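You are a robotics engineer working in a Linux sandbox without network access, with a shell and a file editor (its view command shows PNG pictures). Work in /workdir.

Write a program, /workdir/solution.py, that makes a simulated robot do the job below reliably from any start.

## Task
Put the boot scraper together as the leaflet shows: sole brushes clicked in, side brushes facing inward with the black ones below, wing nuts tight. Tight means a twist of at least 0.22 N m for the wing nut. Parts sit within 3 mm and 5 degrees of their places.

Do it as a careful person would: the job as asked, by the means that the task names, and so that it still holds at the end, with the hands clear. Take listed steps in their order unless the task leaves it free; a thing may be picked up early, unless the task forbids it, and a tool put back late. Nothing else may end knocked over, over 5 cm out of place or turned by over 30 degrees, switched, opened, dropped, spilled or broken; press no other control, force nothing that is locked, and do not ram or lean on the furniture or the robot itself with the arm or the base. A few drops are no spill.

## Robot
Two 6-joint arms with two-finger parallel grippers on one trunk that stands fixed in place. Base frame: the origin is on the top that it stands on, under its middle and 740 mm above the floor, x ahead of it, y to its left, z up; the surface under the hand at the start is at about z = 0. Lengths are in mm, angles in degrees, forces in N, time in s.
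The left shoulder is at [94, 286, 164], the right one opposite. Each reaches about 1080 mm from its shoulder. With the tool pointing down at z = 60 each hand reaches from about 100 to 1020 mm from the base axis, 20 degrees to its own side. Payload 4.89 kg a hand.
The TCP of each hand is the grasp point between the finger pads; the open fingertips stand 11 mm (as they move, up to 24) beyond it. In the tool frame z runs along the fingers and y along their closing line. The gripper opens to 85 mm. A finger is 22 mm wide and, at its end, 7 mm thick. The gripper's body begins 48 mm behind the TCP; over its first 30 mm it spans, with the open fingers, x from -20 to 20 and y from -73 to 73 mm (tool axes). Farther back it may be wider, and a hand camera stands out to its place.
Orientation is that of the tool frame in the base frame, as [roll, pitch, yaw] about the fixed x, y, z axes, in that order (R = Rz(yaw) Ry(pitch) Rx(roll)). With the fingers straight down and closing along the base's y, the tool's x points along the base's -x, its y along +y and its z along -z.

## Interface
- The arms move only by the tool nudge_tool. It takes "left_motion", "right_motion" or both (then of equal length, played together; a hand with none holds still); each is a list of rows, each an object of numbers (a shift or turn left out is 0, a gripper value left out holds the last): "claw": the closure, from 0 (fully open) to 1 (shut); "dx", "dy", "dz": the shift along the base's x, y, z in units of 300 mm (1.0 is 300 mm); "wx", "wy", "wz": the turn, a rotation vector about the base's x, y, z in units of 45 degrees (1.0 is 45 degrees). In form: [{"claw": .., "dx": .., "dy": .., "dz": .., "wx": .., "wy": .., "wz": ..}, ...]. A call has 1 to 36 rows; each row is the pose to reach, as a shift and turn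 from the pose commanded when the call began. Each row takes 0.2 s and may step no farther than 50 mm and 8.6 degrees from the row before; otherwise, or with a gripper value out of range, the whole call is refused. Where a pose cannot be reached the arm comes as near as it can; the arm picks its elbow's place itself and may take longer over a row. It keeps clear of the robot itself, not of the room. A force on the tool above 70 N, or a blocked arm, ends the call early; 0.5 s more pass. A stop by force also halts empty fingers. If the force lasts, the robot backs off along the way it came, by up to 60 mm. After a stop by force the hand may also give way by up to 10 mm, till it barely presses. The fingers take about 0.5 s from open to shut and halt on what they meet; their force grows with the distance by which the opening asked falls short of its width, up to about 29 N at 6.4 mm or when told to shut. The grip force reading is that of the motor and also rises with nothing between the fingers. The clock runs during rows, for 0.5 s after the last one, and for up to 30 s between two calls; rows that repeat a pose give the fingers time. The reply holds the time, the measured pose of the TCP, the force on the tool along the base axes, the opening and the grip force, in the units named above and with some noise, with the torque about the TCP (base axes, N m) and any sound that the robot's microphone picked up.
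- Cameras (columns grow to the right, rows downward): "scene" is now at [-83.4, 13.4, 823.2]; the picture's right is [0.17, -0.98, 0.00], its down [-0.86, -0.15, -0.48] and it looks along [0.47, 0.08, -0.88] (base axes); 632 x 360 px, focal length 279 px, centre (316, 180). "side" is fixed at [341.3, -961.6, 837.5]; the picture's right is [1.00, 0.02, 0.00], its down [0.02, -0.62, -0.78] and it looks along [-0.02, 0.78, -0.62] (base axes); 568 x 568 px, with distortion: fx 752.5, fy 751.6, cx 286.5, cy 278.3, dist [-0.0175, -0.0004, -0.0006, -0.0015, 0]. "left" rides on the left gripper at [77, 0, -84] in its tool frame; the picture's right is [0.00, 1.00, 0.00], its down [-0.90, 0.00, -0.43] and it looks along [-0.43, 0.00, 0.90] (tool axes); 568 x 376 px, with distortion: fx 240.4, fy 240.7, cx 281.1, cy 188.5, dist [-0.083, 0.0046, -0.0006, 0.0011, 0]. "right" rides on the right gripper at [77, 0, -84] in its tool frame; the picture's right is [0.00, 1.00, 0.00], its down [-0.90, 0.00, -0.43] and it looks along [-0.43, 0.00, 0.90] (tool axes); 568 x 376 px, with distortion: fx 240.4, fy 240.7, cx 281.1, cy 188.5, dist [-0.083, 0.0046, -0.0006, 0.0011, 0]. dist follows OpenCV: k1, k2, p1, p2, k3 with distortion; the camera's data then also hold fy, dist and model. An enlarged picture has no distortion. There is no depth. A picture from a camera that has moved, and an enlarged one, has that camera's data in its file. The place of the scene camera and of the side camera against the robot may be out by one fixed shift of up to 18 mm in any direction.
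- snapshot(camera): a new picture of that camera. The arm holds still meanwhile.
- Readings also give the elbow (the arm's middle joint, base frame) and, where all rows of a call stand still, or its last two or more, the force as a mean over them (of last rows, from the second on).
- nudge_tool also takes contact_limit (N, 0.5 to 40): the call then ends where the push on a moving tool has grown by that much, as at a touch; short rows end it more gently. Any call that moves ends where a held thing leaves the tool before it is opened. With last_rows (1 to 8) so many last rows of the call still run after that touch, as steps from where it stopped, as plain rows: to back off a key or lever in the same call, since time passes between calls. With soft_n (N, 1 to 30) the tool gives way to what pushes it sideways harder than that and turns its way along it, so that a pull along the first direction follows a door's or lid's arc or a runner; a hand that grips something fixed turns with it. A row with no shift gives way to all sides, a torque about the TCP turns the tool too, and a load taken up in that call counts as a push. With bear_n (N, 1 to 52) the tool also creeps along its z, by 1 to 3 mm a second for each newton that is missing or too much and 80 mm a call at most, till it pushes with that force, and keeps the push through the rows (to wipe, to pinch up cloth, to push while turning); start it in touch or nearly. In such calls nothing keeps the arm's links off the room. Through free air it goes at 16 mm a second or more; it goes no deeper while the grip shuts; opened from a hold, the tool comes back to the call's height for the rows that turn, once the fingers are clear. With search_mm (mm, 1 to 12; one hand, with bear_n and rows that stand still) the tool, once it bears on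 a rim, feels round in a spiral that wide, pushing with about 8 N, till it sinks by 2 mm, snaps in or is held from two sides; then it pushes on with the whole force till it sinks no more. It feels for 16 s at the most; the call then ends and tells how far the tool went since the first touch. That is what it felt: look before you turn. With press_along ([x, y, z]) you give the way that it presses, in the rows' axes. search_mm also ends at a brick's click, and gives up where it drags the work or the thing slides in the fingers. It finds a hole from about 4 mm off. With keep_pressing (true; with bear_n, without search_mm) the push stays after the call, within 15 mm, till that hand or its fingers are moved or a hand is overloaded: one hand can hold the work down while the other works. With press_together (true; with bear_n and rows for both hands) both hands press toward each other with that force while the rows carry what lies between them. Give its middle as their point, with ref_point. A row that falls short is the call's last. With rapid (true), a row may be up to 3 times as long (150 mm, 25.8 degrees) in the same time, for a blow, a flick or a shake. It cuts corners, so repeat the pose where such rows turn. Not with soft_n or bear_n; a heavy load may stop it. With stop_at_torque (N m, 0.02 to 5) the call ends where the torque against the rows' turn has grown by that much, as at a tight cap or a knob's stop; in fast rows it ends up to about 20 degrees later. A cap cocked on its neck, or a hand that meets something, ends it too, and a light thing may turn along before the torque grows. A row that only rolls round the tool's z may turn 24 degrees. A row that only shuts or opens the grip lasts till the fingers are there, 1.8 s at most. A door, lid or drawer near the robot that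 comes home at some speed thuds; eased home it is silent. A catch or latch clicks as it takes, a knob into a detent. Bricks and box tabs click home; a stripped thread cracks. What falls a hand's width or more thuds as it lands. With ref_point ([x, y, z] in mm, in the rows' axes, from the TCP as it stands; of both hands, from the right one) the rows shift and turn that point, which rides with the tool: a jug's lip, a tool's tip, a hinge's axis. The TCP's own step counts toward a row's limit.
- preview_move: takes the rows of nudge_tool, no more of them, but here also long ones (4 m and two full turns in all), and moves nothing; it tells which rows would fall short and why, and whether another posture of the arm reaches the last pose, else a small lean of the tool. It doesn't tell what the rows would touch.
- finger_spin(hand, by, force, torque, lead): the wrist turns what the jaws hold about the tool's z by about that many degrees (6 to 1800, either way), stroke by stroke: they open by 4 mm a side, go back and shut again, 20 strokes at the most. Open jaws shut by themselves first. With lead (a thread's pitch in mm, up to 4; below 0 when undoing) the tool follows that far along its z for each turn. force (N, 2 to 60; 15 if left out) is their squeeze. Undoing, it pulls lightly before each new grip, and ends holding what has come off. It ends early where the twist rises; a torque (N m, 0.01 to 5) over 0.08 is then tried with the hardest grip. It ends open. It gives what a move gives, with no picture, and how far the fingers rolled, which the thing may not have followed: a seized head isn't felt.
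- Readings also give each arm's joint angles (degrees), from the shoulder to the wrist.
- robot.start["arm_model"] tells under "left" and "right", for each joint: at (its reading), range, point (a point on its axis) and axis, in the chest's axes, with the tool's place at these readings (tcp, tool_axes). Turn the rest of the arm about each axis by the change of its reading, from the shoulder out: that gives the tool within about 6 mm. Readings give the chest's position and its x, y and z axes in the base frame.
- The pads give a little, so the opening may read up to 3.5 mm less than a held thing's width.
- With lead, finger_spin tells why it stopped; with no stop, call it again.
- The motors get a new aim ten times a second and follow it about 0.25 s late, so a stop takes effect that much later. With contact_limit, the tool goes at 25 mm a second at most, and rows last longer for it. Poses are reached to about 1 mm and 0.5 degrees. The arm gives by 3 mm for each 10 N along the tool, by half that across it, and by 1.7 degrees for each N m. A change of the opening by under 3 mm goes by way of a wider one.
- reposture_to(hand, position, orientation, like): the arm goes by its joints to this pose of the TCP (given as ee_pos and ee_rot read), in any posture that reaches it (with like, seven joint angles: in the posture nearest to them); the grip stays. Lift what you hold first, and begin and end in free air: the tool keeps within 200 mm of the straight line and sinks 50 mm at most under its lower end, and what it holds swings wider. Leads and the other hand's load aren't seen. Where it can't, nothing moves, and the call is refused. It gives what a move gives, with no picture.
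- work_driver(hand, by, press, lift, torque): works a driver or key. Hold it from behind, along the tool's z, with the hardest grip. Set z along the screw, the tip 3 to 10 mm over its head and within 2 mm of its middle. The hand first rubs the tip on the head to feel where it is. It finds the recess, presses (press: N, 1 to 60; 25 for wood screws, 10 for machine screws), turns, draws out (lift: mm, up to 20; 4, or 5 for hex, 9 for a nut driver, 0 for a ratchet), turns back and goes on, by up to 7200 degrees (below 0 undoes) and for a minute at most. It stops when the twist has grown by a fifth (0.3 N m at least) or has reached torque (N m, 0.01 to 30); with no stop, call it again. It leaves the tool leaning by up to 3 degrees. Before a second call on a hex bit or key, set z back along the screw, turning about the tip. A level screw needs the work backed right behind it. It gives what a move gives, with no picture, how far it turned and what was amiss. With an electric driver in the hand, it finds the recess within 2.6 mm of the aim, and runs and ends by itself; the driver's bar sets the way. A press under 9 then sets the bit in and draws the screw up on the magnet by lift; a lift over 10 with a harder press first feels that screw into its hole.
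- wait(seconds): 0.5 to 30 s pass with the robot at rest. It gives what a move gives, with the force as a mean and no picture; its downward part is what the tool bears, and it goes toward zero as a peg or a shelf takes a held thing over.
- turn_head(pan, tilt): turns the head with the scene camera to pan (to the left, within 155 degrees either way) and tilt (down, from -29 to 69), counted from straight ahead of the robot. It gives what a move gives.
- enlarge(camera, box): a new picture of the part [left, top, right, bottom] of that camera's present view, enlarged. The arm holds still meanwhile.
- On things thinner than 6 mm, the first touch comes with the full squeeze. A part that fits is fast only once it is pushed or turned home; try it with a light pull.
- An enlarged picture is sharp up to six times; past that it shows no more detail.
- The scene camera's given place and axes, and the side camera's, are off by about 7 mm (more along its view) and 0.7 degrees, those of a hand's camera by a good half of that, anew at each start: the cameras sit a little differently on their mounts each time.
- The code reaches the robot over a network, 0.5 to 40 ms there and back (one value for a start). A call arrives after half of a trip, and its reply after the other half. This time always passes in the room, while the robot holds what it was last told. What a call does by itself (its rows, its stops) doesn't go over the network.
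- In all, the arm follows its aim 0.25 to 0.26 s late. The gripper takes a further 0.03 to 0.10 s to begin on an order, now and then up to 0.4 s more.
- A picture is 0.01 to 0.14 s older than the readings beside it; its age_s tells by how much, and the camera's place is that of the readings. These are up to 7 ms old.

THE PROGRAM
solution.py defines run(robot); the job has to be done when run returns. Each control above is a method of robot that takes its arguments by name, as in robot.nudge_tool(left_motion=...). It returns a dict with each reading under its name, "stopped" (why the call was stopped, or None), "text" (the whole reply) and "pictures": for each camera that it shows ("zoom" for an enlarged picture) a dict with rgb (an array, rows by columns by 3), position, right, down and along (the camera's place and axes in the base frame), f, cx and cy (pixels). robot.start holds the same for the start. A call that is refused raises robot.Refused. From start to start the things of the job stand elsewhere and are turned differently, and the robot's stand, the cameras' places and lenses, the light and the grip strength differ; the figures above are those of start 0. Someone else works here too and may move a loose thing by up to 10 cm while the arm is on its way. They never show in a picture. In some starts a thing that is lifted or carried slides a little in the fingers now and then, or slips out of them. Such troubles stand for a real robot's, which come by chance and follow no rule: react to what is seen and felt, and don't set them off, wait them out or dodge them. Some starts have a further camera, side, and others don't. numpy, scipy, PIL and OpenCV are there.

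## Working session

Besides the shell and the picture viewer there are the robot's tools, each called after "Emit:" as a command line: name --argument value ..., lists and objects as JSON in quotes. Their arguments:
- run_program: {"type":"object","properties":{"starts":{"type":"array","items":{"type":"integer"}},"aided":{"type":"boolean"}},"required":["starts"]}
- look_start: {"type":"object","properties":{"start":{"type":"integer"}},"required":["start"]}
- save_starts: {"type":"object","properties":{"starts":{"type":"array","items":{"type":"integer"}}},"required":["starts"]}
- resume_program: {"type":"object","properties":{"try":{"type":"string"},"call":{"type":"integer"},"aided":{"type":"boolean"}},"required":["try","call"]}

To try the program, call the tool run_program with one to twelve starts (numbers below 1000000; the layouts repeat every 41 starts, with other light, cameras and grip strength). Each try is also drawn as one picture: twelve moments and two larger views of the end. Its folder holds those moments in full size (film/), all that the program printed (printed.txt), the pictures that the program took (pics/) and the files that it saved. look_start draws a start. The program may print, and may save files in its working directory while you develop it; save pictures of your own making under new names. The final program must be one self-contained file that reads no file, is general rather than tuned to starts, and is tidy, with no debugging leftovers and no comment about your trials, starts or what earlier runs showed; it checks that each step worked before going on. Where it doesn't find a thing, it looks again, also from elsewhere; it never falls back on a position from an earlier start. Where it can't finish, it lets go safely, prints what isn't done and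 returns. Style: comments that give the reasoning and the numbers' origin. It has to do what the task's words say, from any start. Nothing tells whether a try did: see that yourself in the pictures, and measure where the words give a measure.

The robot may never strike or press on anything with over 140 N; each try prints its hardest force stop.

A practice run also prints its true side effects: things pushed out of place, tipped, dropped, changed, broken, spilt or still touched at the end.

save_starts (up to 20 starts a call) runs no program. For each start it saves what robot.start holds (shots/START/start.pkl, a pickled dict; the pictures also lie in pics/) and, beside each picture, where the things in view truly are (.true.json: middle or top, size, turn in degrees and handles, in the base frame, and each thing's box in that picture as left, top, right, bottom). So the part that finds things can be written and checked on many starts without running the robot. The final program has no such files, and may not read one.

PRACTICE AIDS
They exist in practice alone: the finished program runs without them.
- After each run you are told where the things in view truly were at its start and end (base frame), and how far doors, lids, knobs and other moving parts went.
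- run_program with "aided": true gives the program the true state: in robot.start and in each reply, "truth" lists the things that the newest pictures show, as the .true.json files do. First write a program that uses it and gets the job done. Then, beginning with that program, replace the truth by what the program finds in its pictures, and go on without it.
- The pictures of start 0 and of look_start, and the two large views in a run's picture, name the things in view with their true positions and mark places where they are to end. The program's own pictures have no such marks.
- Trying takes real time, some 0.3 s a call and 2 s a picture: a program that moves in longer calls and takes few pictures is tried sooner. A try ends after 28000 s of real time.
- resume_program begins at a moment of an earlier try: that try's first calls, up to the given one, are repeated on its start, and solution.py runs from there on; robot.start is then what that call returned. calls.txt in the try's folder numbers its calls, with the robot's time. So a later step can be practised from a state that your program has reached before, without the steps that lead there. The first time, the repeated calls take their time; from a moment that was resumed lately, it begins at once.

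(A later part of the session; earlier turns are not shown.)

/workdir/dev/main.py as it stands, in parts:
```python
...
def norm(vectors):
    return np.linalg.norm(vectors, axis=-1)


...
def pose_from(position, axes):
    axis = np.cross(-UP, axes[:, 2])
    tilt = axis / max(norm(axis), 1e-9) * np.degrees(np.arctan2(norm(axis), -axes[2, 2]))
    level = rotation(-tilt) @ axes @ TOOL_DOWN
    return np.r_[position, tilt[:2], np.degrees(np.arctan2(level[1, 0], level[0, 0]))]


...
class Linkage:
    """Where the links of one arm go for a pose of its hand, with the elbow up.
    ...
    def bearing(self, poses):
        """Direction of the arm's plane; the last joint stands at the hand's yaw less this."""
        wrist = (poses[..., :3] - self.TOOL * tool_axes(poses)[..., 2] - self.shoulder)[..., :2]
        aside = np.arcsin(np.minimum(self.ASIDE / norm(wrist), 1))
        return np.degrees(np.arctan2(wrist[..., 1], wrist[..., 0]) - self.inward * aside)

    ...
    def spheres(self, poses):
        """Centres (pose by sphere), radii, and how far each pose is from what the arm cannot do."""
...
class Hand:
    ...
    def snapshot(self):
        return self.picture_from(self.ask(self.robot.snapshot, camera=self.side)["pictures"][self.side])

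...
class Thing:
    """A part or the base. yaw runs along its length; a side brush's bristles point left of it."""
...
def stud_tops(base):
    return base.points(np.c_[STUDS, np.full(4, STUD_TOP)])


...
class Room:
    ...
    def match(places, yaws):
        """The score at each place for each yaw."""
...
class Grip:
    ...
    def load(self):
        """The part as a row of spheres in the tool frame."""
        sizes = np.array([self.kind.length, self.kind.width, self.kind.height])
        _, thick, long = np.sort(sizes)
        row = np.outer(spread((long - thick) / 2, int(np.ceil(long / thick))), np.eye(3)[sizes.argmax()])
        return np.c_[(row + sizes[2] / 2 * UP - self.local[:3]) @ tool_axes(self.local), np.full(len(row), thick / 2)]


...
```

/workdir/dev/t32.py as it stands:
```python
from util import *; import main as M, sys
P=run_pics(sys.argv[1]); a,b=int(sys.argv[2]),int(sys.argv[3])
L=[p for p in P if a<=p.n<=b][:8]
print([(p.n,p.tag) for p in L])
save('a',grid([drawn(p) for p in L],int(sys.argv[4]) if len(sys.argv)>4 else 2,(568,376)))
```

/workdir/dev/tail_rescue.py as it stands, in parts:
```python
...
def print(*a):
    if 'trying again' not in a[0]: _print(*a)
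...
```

View /workdir/runs/029_start26/film.png

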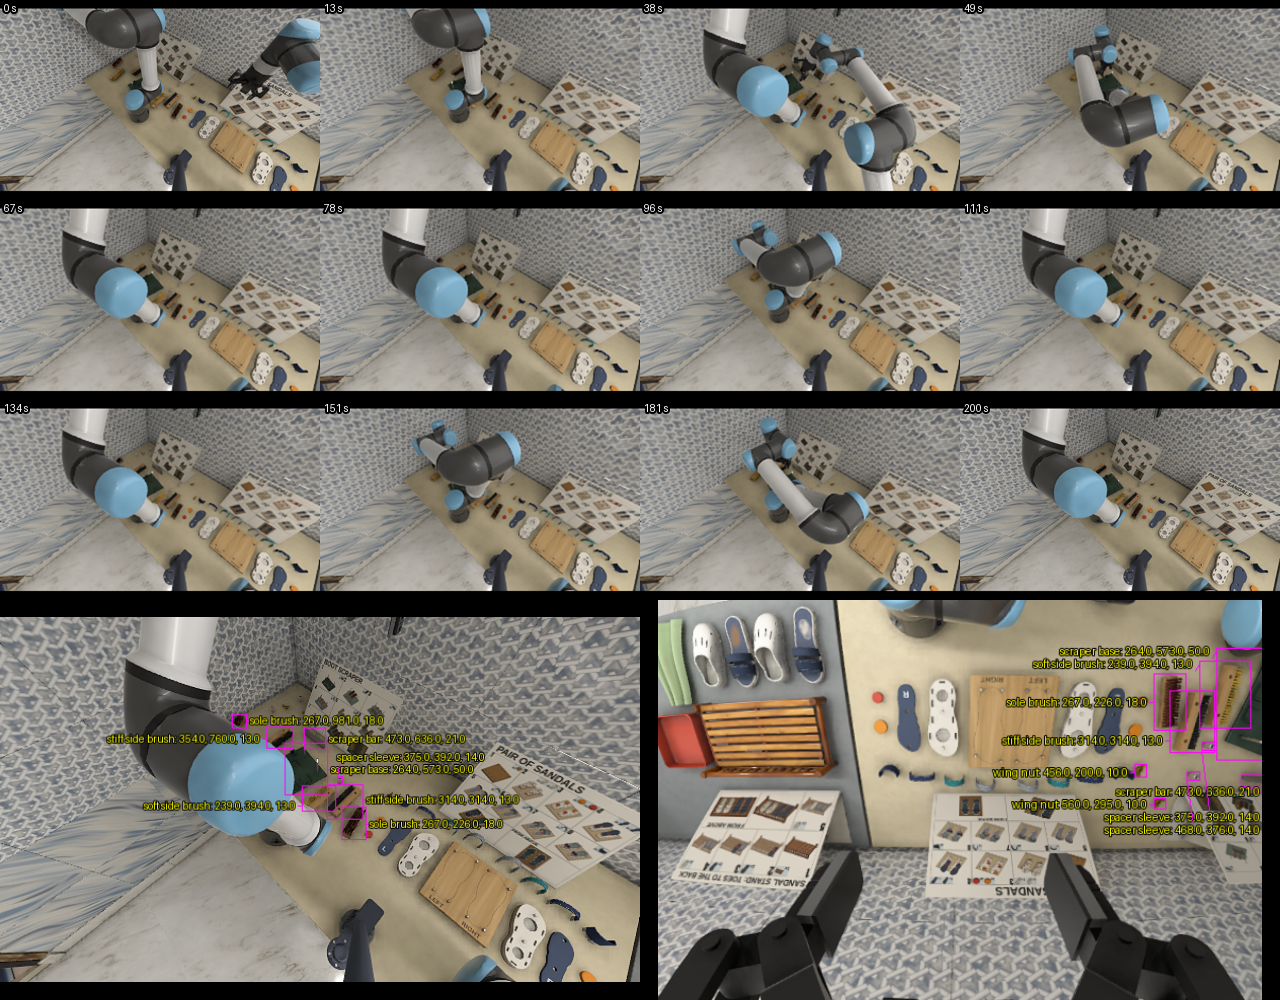

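```bash
cd /workdir/dev; cat > t53.py <<'E'
from util import *; import main as M
np.set_printoptions(precision=1,suppress=True,linewidth=200)
from scipy.spatial.transform import Rotation
arm=M.Linkage([60,420,164])
base=M.Thing(M.BASE,np.array([265.6,573.6]),167.8); T=M.stud_tops(base); print(T,M.norm(T[:,:2]-[60,420]))
import re
for l in open('/workdir/runs/029_start26/all.txt'):
    m=re.match(r'\s+(\d+) \S+ l r\d+\s+(\[.*?\]) (\[.*?\])',l)
    if m:
        pose=M.pose_from(eval(m[2]),Rotation.from_euler('xyz',eval(m[3]),degrees=True).as_matrix())
        c,r,_=arm.spheres(pose); d=M.norm(c[0][:,None]-T)-r[:,None]
        i=np.unravel_index(d.argmin(),d.shape)
        if arm.bearing(pose)>60: print(m[1],pose,'bearing %.0f'%arm.bearing(pose),'gap %.0f'%d.min(),i,c[0][i[0]],'elbow',c[0][15])
E
python3 t53.py; ls ../runs/029_start26/film ../runs/029_start26/pics | head -30
```

```text
[[365.9 587.7 100.4]
 [344.7 490.  100.4]
 [180.1 627.9 100.4]
 [159.  530.1 100.4]] [348.8 293.2 240.1 148.1]
11 [282.1 866.2 319.9  -0.1  13.   -0.2] bearing 73 gap 84 (np.int64(1), np.int64(3)) [ 60. 420. 104.] elbow [196.9 395.8 588.7]
35 [283.3 549.6 201.9  -0.6  -0.2 -80.1] bearing 62 gap 84 (np.int64(1), np.int64(3)) [ 60. 420. 104.] elbow [ 55.6 119.  494.2]
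36 [272.  538.2 200.    0.4  -0.3 -80. ] bearing 63 gap 84 (np.int64(1), np.int64(3)) [ 60. 420. 104.] elbow [ 50.   98.4 474.1]
46 [285.3 550.8 269.8   0.   -0.2  30. ] bearing 61 gap 84 (np.int64(1), np.int64(3)) [ 60. 420. 104.] elbow [ 51.8 117.7 492.9]
47 [242.7 560.4 257.6   5.2  -8.7  29.9] bearing 84 gap 75 (np.int64(4), np.int64(3)) [159.5 410.2 164. ] elbow [162.9  57.5 404.1]
53 [252.3 646.1 192.7 -13.   -2.1 100.5] bearing 80 gap 79 (np.int64(47), np.int64(2)) [224.9 639.9 188. ] elbow [168.  231.2 554.3]
67 [282.3 548.3 201.6  -0.5   0.6 -79.8] bearing 61 gap 84 (np.int64(1), np.int64(3)) [ 60. 420. 104.] elbow [ 52.5 120.5 495.6]
68 [273.1 537.4 199.2   0.4  -0.2 -80.3] bearing 62 gap 84 (np.int64(1), np.int64(3)) [ 60. 420. 104.] elbow [ 47.4  99.6 475.2]
78 [286.2 551.4 269.4  -0.1  -0.2  29.8] bearing 61 gap 84 (np.int64(1), np.int64(3)) [ 60. 420. 104.] elbow [ 52.1 119.2 494.3]
79 [242.4 557.8 261.8   5.1  -8.7  30. ] bearing 84 gap 75 (np.int64(4), np.int64(3)) [159.5 410.4 164. ] elbow [163.5  56.5 402.3]
85 [253.3 647.7 189.5 -13.1  -2.2 100.2] bearing 80 gap 77 (np.int64(47), np.int64(2)) [225.9 641.6 184.7] elbow [168.3 234.6 555.9]
96 [254.2 613.7 320.2 -12.8  -2.8 100.3] bearing 79 gap 82 (np.int64(4), np.int64(3)) [158.3 401.7 164. ] elbow [157.  187.5 533.1]
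99 [257.  875.7 322.3 -12.9  -1.4  99.8] bearing 84 gap 76 (np.int64(4), np.int64(3)) [159.4 409.1 164. ] elbow [201.4 442.9 587.3]
122 [284.1 550.5 199.1  -0.    0.1 -79.9] bearing 61 gap 84 (np.int64(1), np.int64(3)) [ 60. 420. 104.] elbow [ 53.1 120.7 495.7]
123 [272.2 540.8 200.    0.2  -0.1 -79.9] bearing 63 gap 84 (np.int64(1), np.int64(3)) [ 60. 420. 104.] elbow [ 52.  101.6 477.4]
133 [284.4 549.7 271.9   0.4  -0.1  30. ] bearing 61 gap 84 (np.int64(1), np.int64(3)) [ 60. 420. 104.] elbow [ 49.6 116.1 491.4]
134 [240.8 560.1 258.9   4.8  -8.7  29.9] bearing 85 gap 73 (np.int64(4), np.int64(3)) [159.7 411.8 164. ] elbow [168.8  58.9 403.7]
140 [254.  650.7 189.3 -12.9  -2.2  99.9] bearing 80 gap 78 (np.int64(47), np.int64(2)) [226.6 644.8 184.5] elbow [168.6 237.2 557. ]
154 [285.3 547.6 200.3  -0.1   0.3 -80. ] bearing 60 gap 84 (np.int64(1), np.int64(3)) [ 60. 420. 104.] elbow [ 49.1 121.1 495.9]
155 [273.1 539.3 199.8   0.1  -0.4 -80.1] bearing 63 gap 84 (np.int64(1), np.int64(3)) [ 60. 420. 104.] elbow [ 51.6 100.6 476.4]
165 [286.2 550.9 269.5   0.4  -0.   29.8] bearing 61 gap 84 (np.int64(1), np.int64(3)) [ 60. 420. 104.] elbow [ 49.3 118.5 493.7]
166 [242.9 556.4 260.3   4.9  -8.7  30.2] bearing 84 gap 75 (np.int64(4), np.int64(3)) [159.5 409.9 164. ] elbow [161.9  55.8 402. ]
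172 [252.5 649.8 190.3 -13.   -2.1  99.8] bearing 80 gap 78 (np.int64(47), np.int64(2)) [225.1 643.9 185.5] elbow [169.1 235.9 556.3]
176 [428.8 933.1 319.5  -4.4 -11.9 160. ] bearing 72 gap 84 (np.int64(1), np.int64(3)) [ 60. 420. 104.] elbow [226.9 484.1 573.5]
182 [141.5 672.4 321.7  -3.8 -13.2 160. ] bearing 114 gap 27 (np.int64(5), np.int64(3)) [196.8 481.6 164. ] elbow [289.1 247.3 506.6]
../runs/029_start26/film:
00_0s.png
01_13s.png
02_38s.png
03_49s.png
04_67s.png
05_78s.png
06_96s.png
07_111s.png
08_134s.png
09_151s.png
10_181s.png
11_200s.png

../runs/029_start26/pics:
000_left.json
000_left.png
000_right.json
000_right.png
000_scene.json
000_scene.png
000_side.json
000_side.png
004_left.json
004_left.png
005_zoom.json
005_zoom.png
007_left.json
007_left.png
008_zoom.json
```

```bash
cd /workdir; python3 - <<'E'
import json
d=json.load(open('runs/029_start26/pics/000_side.json')); print(d)
E
cat > solution.py <<'E'
import numpy as np
def run(robot):
    def show(r): print(r['time_s'],r['left_ee_pos'],r['left_ee_rot'],r['left_joint angles'],r['left_elbow'],r['stopped'])
    show(robot.start)
    show(robot.nudge_tool(left_motion=[dict(dx=-40*k/300) for k in range(1,6)]))
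    for i in range(12):
        r=robot.nudge_tool(left_motion=[dict(dx=-s/300) for s in (5,10)]); show(r)
        if r['stopped']: break
    print(r['text'])
    robot.turn_head(pan=75,tilt=60)
    robot.snapshot(camera='scene'); robot.snapshot(camera='left')
E
```

```text
{'position': [599.8, -25.6, 961.1], 'right': [0.9357, 0.3529, 0.0], 'down': [0.2821, -0.748, -0.6007], 'along': [-0.212, 0.5621, -0.7995], 'f': 550.8, 'cx': 286.5, 'cy': 278.3, 'fy': 550.1, 'dist': [-0.0175, -0.0004, -0.0006, -0.0015, 0], 'model': 'radial', 'age_s': 0.133}
```

Emit:
resume_program --try "029_start26" --call 181

```text
start 26: the program ran to its end; ended at 206 s after 13 calls; force stops 0; side effects: bs base is still touched; picture: runs/030_start26/film.png
truly, at the start (base frame, mm): scraper base middle [265.0, 573.0, 50.0], turned 168.0 degrees; scraper bar middle [473.0, 636.0, 21.0], turned -93.0 degrees; stiff side brush middle [354.0, 760.0, 13.0], turned -89.0 degrees; soft side brush middle [178.0, 857.0, 13.0], turned -78.0 degrees; stiff side brush middle [314.0, 314.0, 13.0], turned 91.0 degrees; soft side brush middle [239.0, 394.0, 13.0], turned 89.0 degrees; spacer sleeve middle [637.0, 903.0, 14.0], turned -166.0 degrees; spacer sleeve middle [476.0, 945.0, 14.0], turned -96.0 degrees; spacer sleeve middle [375.0, 392.0, 14.0], turned 141.0 degrees; spacer sleeve middle [468.0, 376.0, 14.0], turned -80.0 degrees; sole brush middle [267.0, 981.0, 18.0], turned 108.0 degrees; sole brush middle [267.0, 226.0, 18.0], turned 101.0 degrees; wing nut middle [542.0, 916.0, 10.0], turned -62.0 degrees; wing nut middle [582.0, 812.0, 10.0], turned 154.0 degrees; wing nut middle [560.0, 295.0, 10.0], turned 146.0 degrees; wing nut middle [456.0, 200.0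, 10.0], turned 166.0 degrees
truly, at the end (base frame, mm): scraper base middle [265.0, 573.0, 50.0], turned 167.0 degrees; scraper bar middle [473.0, 636.0, 21.0], turned -93.0 degrees; stiff side brush middle [354.0, 760.0, 13.0], turned -89.0 degrees; soft side brush middle [178.0, 857.0, 13.0], turned -78.0 degrees; stiff side brush middle [314.0, 314.0, 13.0], turned 91.0 degrees; soft side brush middle [239.0, 394.0, 13.0], turned 89.0 degrees; spacer sleeve middle [637.0, 903.0, 14.0], turned -166.0 degrees; spacer sleeve middle [476.0, 945.0, 14.0], turned -96.0 degrees; spacer sleeve middle [375.0, 392.0, 14.0], turned 141.0 degrees; spacer sleeve middle [468.0, 376.0, 14.0], turned -80.0 degrees; sole brush middle [267.0, 981.0, 18.0], turned 108.0 degrees; sole brush middle [267.0, 226.0, 18.0], turned 101.0 degrees; wing nut middle [542.0, 916.0, 10.0], turned -62.0 degrees; wing nut middle [582.0, 812.0, 10.0], turned 154.0 degrees; wing nut middle [560.0, 295.0, 10.0], turned 146.0 degrees; wing nut middle [456.0, 200.0, 10.0], turned 166.0 degrees
21.6] [-179.4, -13.3, -19.9] [-59.7, -13.5, 0.0, 107.2, 96.7, 77.1, 100.7] [14.2, 329.5, 579.8] None
195.8 [226.6, 675.7, 322.4] [-179.4, -13.6, -19.9] [-94.6, -32.2, 0.0, 115.9, 78.5, 77.4, 64.9] [85.1, 194.9, 525.2] None
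196.7 [216.8, 675.0, 322.1] [-179.6, -13.3, -19.9] [-96.5, -32.7, 0.0, 116.0, 77.6, 77.9, 63.0] [92.0, 193.1, 519.2] None
197.6 [206.4, 674.2, 322.1] [-179.6, -13.3, -19.9] [-98.9, -33.5, 0.0, 116.2, 76.6, 78.1, 60.6] [103.3, 190.7, 518.3] None
198.6 [196.6, 674.8, 321.9] [-179.6, -13.3, -19.9] [-101.0, -33.8, 0.0, 116.2, 75.8, 78.4, 58.5] [110.1, 186.3, 517.1] None
199.5 [186.9, 674.8, 321.9] [-179.6, -13.3, -19.9] [-103.2, -34.3, 0.0, 116.3, 75.0, 78.6, 56.3] [122.0, 187.8, 515.5] None
200.5 [176.7, 674.8, 322.8] [-179.6, -13.3, -19.9] [-105.5, -34.6, 0.0, 116.2, 74.1, 78.9, 53.9] [132.4, 186.0, 515.7] None
201.4 [166.6, 674.4, 321.8] [-179.6, -13.3, -19.9] [-107.8, -35.1, 0.0, 116.4, 73.4, 79.2, 51.5] [141.2, 189.1, 509.9] None
202.3 [156.0, 674.6, 321.7] [-179.6, -13.3, -19.9] [-110.2, -35.3, 0.0, 116.3, 72.7, 79.6, 49.2] [151.5, 192.5, 510.1] None
203.3 [146.8, 674.5, 321.7] [-179.6, -13.3, -19.9] [-112.2, -35.5, 0.0, 116.4, 72.1, 79.9, 47.2] [159.3, 191.8, 510.4] None
204.4 [139.9, 673.7, 322.3] [-179.6, -13.3, -19.9] [-113.8, -35.7, 0.0, 116.3, 71.6, 80.2, 45.6] [164.6, 198.2, 507.7] stopped in row 2 (left hand): the arm was blocked (upper arm on something outside); the commanded pose is now the measured one
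time_s: 204.4
left_ee_pos: [139.9, 673.7, 322.3]
left_ee_rot: [-179.6, -13.3, -19.9]
left_wrist_force: [0.5, 0.5, -0.4]
left_moment: [0.04, -0.01, 0.0]
left_gripper_width: 85.1
left_gripper_force: 0.1
left_joint angles: [-113.8, -35.7, 0.0, 116.3, 71.6, 80.2, 45.6]
left_elbow: [164.6, 198.2, 507.7]
right_ee_pos: [311.5, -321.8, 619.6]
right_ee_rot: [-179.4, -0.1, 179.8]
right_wrist_force: [0.3, 0.0, -0.7]
right_moment: [0.03, -0.01, -0.02]
right_gripper_width: 85.3
right_gripper_force: 0.0
right_joint angles: [-7.7, -17.1, 0.0, 59.0, 41.8, 90.6, -7.4]
right_elbow: [-61.7, -397.7, 571.3]
left joints allow a turn about the tool's z of: [220.0, -130.0]
the left upper arm leant on something, up to 45 N
chest position: [0.1, -0.3, 163.9]
chest axes: [[1.0, 0.0, 0.0001], [0.0, 1.0, 0.0005], [-0.0001, -0.0005, 1.0]]
head pan, tilt: [43.3, 58.4]
hardest press of base, trunk or arm so far: 32 N
stops so far: 1
stopped in row 2 (left hand): the arm was blocked (upper arm on something outside); the commanded pose is now the measured one
```

```bash
cd /workdir; ls runs/030_start26/pics; python3 - <<'E'
import cv2,glob,numpy as np
F=sorted(glob.glob('/workdir/runs/030_start26/pics/*.png'))[-2:]; print(F)
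I=[cv2.imread(f) for f in F]; I=[cv2.resize(i,(1100,int(1100*i.shape[0]/i.shape[1]))) for i in I]
cv2.imwrite('/workdir/v/a.png',np.vstack(I))
E
```

```text
208_zoom.json
208_zoom.png
221_scene.json
221_scene.png
222_left.json
222_left.png
['/workdir/runs/030_start26/pics/221_scene.png', '/workdir/runs/030_start26/pics/222_left.png']
```

View /workdir/v/a.png

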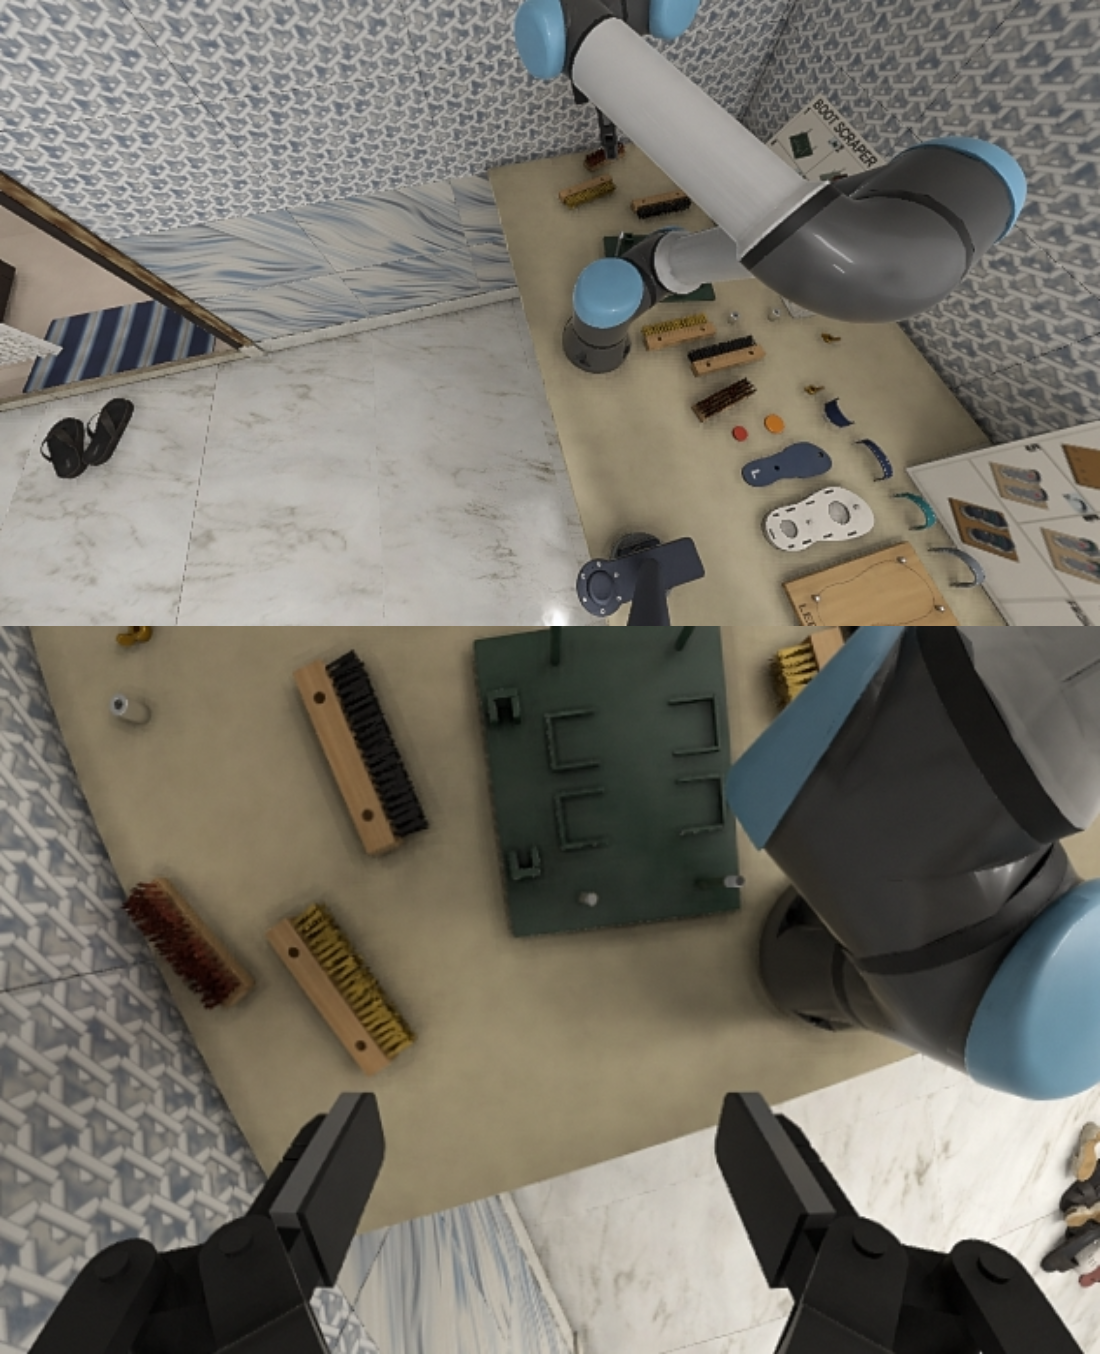

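```bash
cd /workdir; awk '$1>=671 && $1<=683' runs/029_start27/all.txt | sed -E 's/ +/ /g' | cut -c1-230; cd dev; python3 t32.py 029_start27 683 708
```

```text
 671 1329.7 l r12 [344.6, 376.0, 180.0] [179.9, -0.1, 175.5] F [0.0, -0.2, 0.1] M [-0.03, -0.06, 0.01] w 61.2 
 671 1330 FITTED black side brush (-81.5, 15)
 671 1330 PICK left yellow s (633 739 z0 y32) 0.95 local [ 0. 0. 31.5 0. 0. 0. ] open 66 cost 0
 672 1334.2 l r18 [633.4, 739.2, 179.9] [179.7, -0.1, -148.2] F [-0.4, 0.4, 0.9] M [0.01, 0.01, -0.01] w 66.2 
 673 1338.3 l r12 {'contact_limit': 7.0} [632.1, 739.0, 101.9] [-179.8, 0.1, -148.2] F [0.7, -0.5, 0.8] M [-0.03, 0.0, 0.0] w 66.2 
 674 1338 inspect [ 0.6 -0.7] 0.17 
 675 1341.2 l r8 {'contact_limit': 7.0} [632.9, 737.3, 61.5] [-179.8, 0.0, -147.7] F [0.2, 0.1, 1.3] M [0.0, 0.03, 0.03] w 66.2 
 676 1343.4 l r7 {'contact_limit': 7.0} [634.2, 739.4, 31.6] [179.8, -0.2, -148.2] F [1.0, -0.7, -0.2] M [0.0, 0.01, -0.03] w 66.2 
 677 1344.1 l r1 [633.9, 738.5, 31.6] [179.9, 0.3, -147.8] F [-0.1, 0.0, -0.4] M [-0.02, -0.01, 0.02] w 66.2 
 678 1344.8 l r1 [633.1, 738.3, 31.0] [179.9, 0.3, -147.8] F [0.1, 1.4, 0.3] M [-0.02, 0.0, -0.02] w 66.2 
 679 1346.2 l r1 [633.0, 738.1, 31.0] [-179.9, -0.2, -147.9] F [0.1, 0.4, -0.8] M [-0.01, -0.03, 0.0] w 52.8 
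 680 1346 in hand [-0.08 0.14 0.83] w 52.80 
 681 1349.9 l r14 [631.4, 738.7, 181.1] [-179.9, -0.2, -147.9] F [-0.1, -0.4, 0.3] M [0.01, 0.01, 0.02] w 42.6 ['heard: thud']
 681 1350 ! ['heard: thud'] None
 682 1350.8 l r3 [631.5, 738.7, 180.8] [-179.9, -0.2, -147.9] F [0.4, 0.3, -0.4] M [0.01, -0.02, 0.0] w 0.1 stopped in row 3 (left hand): the held thing left the tool; the commanded pose is now the measured one 
 682 1351 ! [] stopped in row 3 (left hand): the held thing left the tool; the commanded pose is now the measured one
 682 1351 TROUBLE in pick_up : the yellow side brush has slipped out of the fingers
 682 1351 search yellow side brush [631.7 738.8]
 683 1354.9 l r16 [641.6, 683.4, 245.7] [179.8, -13.0, 100.1] F [-0.2, -0.7, -0.5] M [0.04, -0.01, 0.0] w 0.1 
[(684, 'look_round'), (685, 'look_round'), (687, 'look_round'), (689, 'look_round'), (691, 'look_round'), (693, 'look_round'), (695, 'look_round'), (697, 'look_round')]
```

View /workdir/v/a.png

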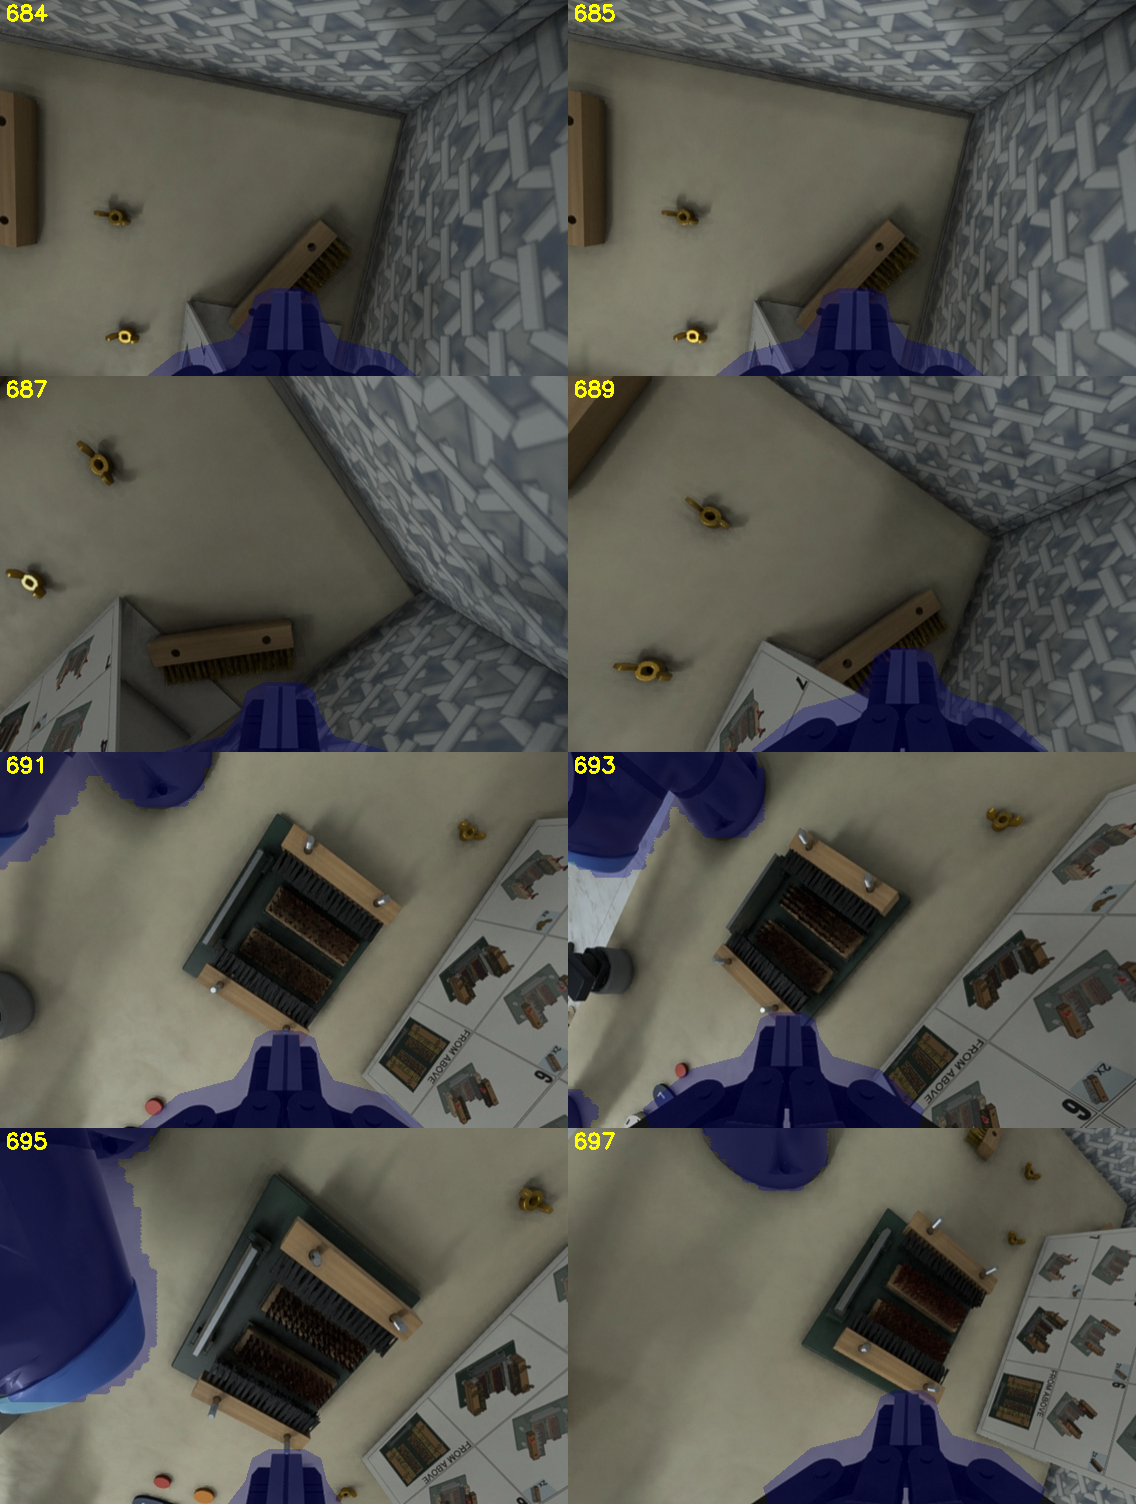

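```bash
cd /workdir; ls; wc -l src/*.py; cat dev/build.sh; cat dev/ed.py
```

```text
data
dev
pics
runs
shots
solution.py
src
src_020
src_022
src_023
src_024
src_025
src_026
src_029
start0
v
    24 src/p0_head.py
    91 src/p1_geom.py
   117 src/p2_room.py
   139 src/p3_picture.py
   320 src/p4_hand.py
   153 src/p5_things.py
   264 src/p6_find.py
   144 src/p7_fit.py
   268 src/p8_grip.py
   279 src/p90_look.py
   338 src/p91_handle.py
   117 src/p92_job.py
  2254 total
#!/bin/bash
# usage: build.sh [tail.py]
cd /workdir/src; cat p[0-9]*.py > /workdir/dev/main.py
cp /workdir/dev/main.py /workdir/solution.py
if [ -n "$1" ]; then cat /workdir/dev/$1 >> /workdir/solution.py; fi
import re,os
os.chdir('/workdir/src')
def sub(f,a,b,n=1):
    s=open(f).read(); assert s.count(a)>=1,(f,a); open(f,'w').write(s.replace(a,b,n))
def func(f,name,new):
    s=open(f).read()
    m=re.search(r'^def %s\(.*?\n(?=\n\n\S|\n*\Z)'%name,s,re.S|re.M); assert m,name
    open(f,'w').write(s[:m.start()]+new.lstrip('\n')+s[m.end():])
```

```bash
cd /workdir; cat src/p0_head.py src/p1_geom.py src/p2_room.py
```

```text
"""Puts the boot scraper together with two arms, seeing only through the hand cameras.

The arms first look the table over and learn from the base's studs how their cameras sit. Then
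each part in turn, in the leaflet's order, is measured from close by, gripped, brought over its
place by the studs and lowered by feel. What tells that a step has worked is the snap of a sole
brush, the height at which a part comes to rest, and the twist on a wing nut. A part that has
been moved or has fallen is looked for, stood up on the table again, and fitted from there.

Lengths are in mm, angles in degrees, forces in N. A pose of a hand is six numbers: the TCP,
the tool's tilt from straight down (a rotation vector about x and y) and its yaw. At yaw 0 the
fingers close along y and the hand camera is on the robot's side of them.
"""
import copy
import itertools
from dataclasses import dataclass, replace

import cv2
import numpy as np
from scipy import ndimage
from scipy.optimize import least_squares
from scipy.spatial.transform import Rotation
from scipy.stats import theilslopes

cv2.setNumThreads(1)


# ---------------------------------------------------------------- geometry

UP = np.array([0.0, 0.0, 1.0])
TOOL_DOWN = np.diag([-1.0, 1.0, -1.0])


class Trouble(Exception):
    """A step cannot be finished the way it was begun."""


class BaseLost(Trouble):
    pass


class PartLost(Trouble):
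    def __init__(self, message, part):
        super().__init__(message)
        self.part = part


class PartMissing(PartLost):
    """A closer look does not show the part."""


def rotation(vector):
    return Rotation.from_rotvec(vector, degrees=True).as_matrix()


def rotation_vector(matrix):
    return Rotation.from_matrix(matrix).as_rotvec(degrees=True)


def about_z(angle):
    return rotation(np.multiply.outer(angle, UP))


def heading(angle):
    return np.stack([np.cos(np.radians(angle)), np.sin(np.radians(angle))], -1)


def wrap(angle, period=360.0):
    return (angle + period / 2) % period - period / 2


def norm(vectors):
    return np.linalg.norm(vectors, axis=-1)


def near(xy, points, reach):
    """How many of the points lie within reach of a point."""
    return int((norm(np.reshape(points, (-1, 2)) - xy) < reach).sum())


def make_pose(xy, z, yaw, lean=0.0, roll=0.0):
    """lean turns the tool about its closing line (the wrist away from the camera), roll across."""
    tilt = lean * heading(yaw + 90) + roll * heading(yaw)
    return np.array([xy[0], xy[1], z, tilt[0], tilt[1], yaw], float)


def at_height(pose, z):
    return np.r_[pose[:2], z, pose[3:]]


def lift(height):
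    """The change of a pose that raises it."""
    return np.r_[height * UP, 0, 0, 0]


def tool_axes(pose):
    pose = np.asarray(pose, float)
    tilt = np.concatenate([pose[..., 3:5], np.zeros_like(pose[..., :1])], -1)
    return rotation(tilt) @ about_z(pose[..., 5]) @ TOOL_DOWN


def pose_from(position, axes):
    axis = np.cross(-UP, axes[:, 2])
    tilt = axis / max(norm(axis), 1e-9) * np.degrees(np.arctan2(norm(axis), -axes[2, 2]))
    level = rotation(-tilt) @ axes @ TOOL_DOWN
    return np.r_[position, tilt[:2], np.degrees(np.arctan2(level[1, 0], level[0, 0]))]


def from_tool(poses, points):
    """Points given in the tool frame, in the base frame, for each of the poses."""
    return np.asarray(poses)[..., None, :3] + points @ np.swapaxes(tool_axes(poses), -1, -2)


def stride(step):
    """Length of a change of pose; a row allows 50 mm or 8.6 degrees, so a degree counts 5.8."""
    return np.maximum(norm(step[..., :3]), 5.8 * norm(step[..., 3:]))


# ---------------------------------------------------------------- room and arms

def box(xy, yaw, length, width, top, wedge=False):
    """A box that stands on the table; a wedge rises along its length from nothing to its top."""
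    slope = heading(np.degrees(np.arctan2(top, length))) if wedge else (0, 0)
    return [xy[0], xy[1], *heading(yaw), length / 2, width / 2, top, *slope]


def box_corners(shape, spare=0.0):
    x, y, cos, sin, half_length, half_width, top = shape[:7]
    local = itertools.product(*np.outer([half_length + spare, half_width + spare], (-1, 1)), (0, top))
    return [x, y, 0] + np.array(list(local)) @ [[cos, sin, 0], [-sin, cos, 0], [0, 0, 1]]


def box_distance(points, boxes):
    """Distance of each point from the nearest of the boxes."""
    x, y, cos, sin, half_length, half_width, top, level, rise = np.asarray(boxes, np.float32).T
    px, py, pz = np.moveaxis(np.asarray(points, np.float32), -1, 0)[..., None]
    along, across = (px - x) * cos + (py - y) * sin, (py - y) * cos - (px - x) * sin
    outside = np.sqrt(np.maximum(np.abs(along) - half_length, 0) ** 2 + np.maximum(pz - top, 0) ** 2
                      + np.maximum(np.abs(across) - half_width, 0) ** 2)
    return np.maximum(outside, pz * level - (along + half_length) * rise).min(-1)


def on_table(xy):
    return np.concatenate([xy, np.zeros_like(xy[..., :1])], -1)


def sphere_gap(centres, radii, others, other_radii):
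    gaps = norm(centres[..., :, None, :] - others[..., None, :, :])
    return (gaps - radii[:, None] - other_radii).min((-1, -2))


def fingertip(width):
    """How far the tips stand beyond the TCP: they swing on 57 mm links, 11 mm when open."""
    return 11 + 57.15 * (np.sqrt(1 - ((width / 2 - 5.75) / 57.15) ** 2) - 0.766)


# Camera, the box opposite it, body, knuckles and fingers as spheres in the tool frame (x, y, z, radius).
HAND_SPHERES = np.array([[82, 0, -107, 30], [-45, 0, -108, 30], [0, 0, -135, 45], [0, 0, -95, 45],
                         [0, -49, -80, 22], [0, 49, -80, 22], [0, -48, -42, 24], [0, 48, -42, 24],
                         [0, -28, 5, 20], [0, 28, 5, 20]], float)
CAMERA_AT = np.array([77.0, 0.0, -84.0])


class Linkage:
    """Where the links of one arm go for a pose of its hand, with the elbow up.

    The lengths are those of robot.start["arm_model"]. The forearm swings in a plane through the
    first axis; the upper arm and the tool lie 138 and 134 mm beside it, toward the other arm.
    """
    UPPER, FORE, WRIST, TOOL, ASIDE = 425.0, 392.0, 100.0, 242.0, 134.0

    def __init__(self, shoulder):
        self.shoulder = np.asarray(shoulder, float)
        self.inward = -np.sign(self.shoulder[1])

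    def bearing(self, poses):
        """Direction of the arm's plane; the last joint stands at the hand's yaw less this."""
        wrist = (poses[..., :3] - self.TOOL * tool_axes(poses)[..., 2] - self.shoulder)[..., :2]
        aside = np.arcsin(np.minimum(self.ASIDE / norm(wrist), 1))
        return np.degrees(np.arctan2(wrist[..., 1], wrist[..., 0]) - self.inward * aside)

    def unwound(self, poses):
        """The same poses, with the yaw counted the way the last joint gets there."""
        poses = np.array(poses, float)
        bearing = self.bearing(poses)
        poses[..., 5] = bearing + wrap(poses[..., 5] - bearing)
        return poses

    def spheres(self, poses):
        """Centres (pose by sphere), radii, and how far each pose is from what the arm cannot do."""
        poses = np.atleast_2d(poses)
        axes = tool_axes(poses)
        tool = axes[:, :, 2]
        out = np.c_[heading(self.bearing(poses)), np.zeros(len(poses))]
        left = np.cross(UP, out)
        aside = self.inward * left
        wrist2 = poses[:, :3] - self.TOOL * tool
        link = np.cross(tool, left)
        bent = np.degrees(np.arcsin(np.minimum(norm(link), 1)))  # near 0, two joints of the wrist line up
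        link /= norm(link)[:, None]
        wrist1 = wrist2 - self.WRIST * link - self.ASIDE * aside
        reach = wrist1 - self.shoulder
        span = norm(reach)
        bend = (self.UPPER ** 2 + span ** 2 - self.FORE ** 2) / (2 * self.UPPER * span)
        rise = np.arctan2(reach[:, 2], (reach * out).sum(1)) + np.arccos(np.clip(bend, -1, 1))
        elbow = self.shoulder + self.UPPER * (np.cos(rise)[:, None] * out + np.outer(np.sin(rise), UP))
        shoulder = self.shoulder + 0 * out

        def rod(start, end, radius, count):
            shares = np.linspace(0, 1, count)[:, None]
            return start[:, None] + shares * (end - start)[:, None], np.full(count, radius)

        # Radii of the housings, as seen beside lengths that are known.
        root = [rod(shoulder - 140 * UP, shoulder + 20 * UP, 64.0, 3),
                rod(shoulder + 50 * aside, shoulder + 150 * aside, 61.0, 3),
                rod(shoulder + 138 * aside, elbow + 138 * aside, 52.0, 10)]
        middle = [rod(elbow + 20 * aside, elbow + 147 * aside, 60.0, 3),
                  rod(elbow + 7 * aside, wrist1 + 7 * aside, 42.0, 10)]
        end = [rod(wrist1 - 13 * aside, wrist1 + 90 * aside, 44.0, 3),
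               rod(wrist2 - 110 * link, wrist2, 44.0, 3),
               rod(wrist2 - 20 * tool, wrist2 + 60 * tool, 44.0, 3),
               (from_tool(poses, HAND_SPHERES[:, :3]), HAND_SPHERES[:, 3])]

        def joined(rods):
            return np.concatenate([c for c, _ in rods], 1), np.concatenate([r for _, r in rods])

        # The last joint ends at 175 degrees and the elbow's ends leave a span of 118 to 817 mm.
        # preview_move refuses poses in which these spheres come within 25 mm of the arm's own root.
        spin = np.degrees(np.arccos(np.clip(-(axes[:, :, 0] * link).sum(1), -1, 1)))
        slack = np.min([2 * (168 - spin), 2 * (810 - span), span - 130, 2 * (175 - np.degrees(rise)),
                        2 * (bent - 25), norm((wrist2 - self.shoulder)[:, :2]) - self.ASIDE - 20,
                        sphere_gap(*joined(end), *joined(root)) - 25], 0)
        return (*joined(root + middle + end), slack)
```

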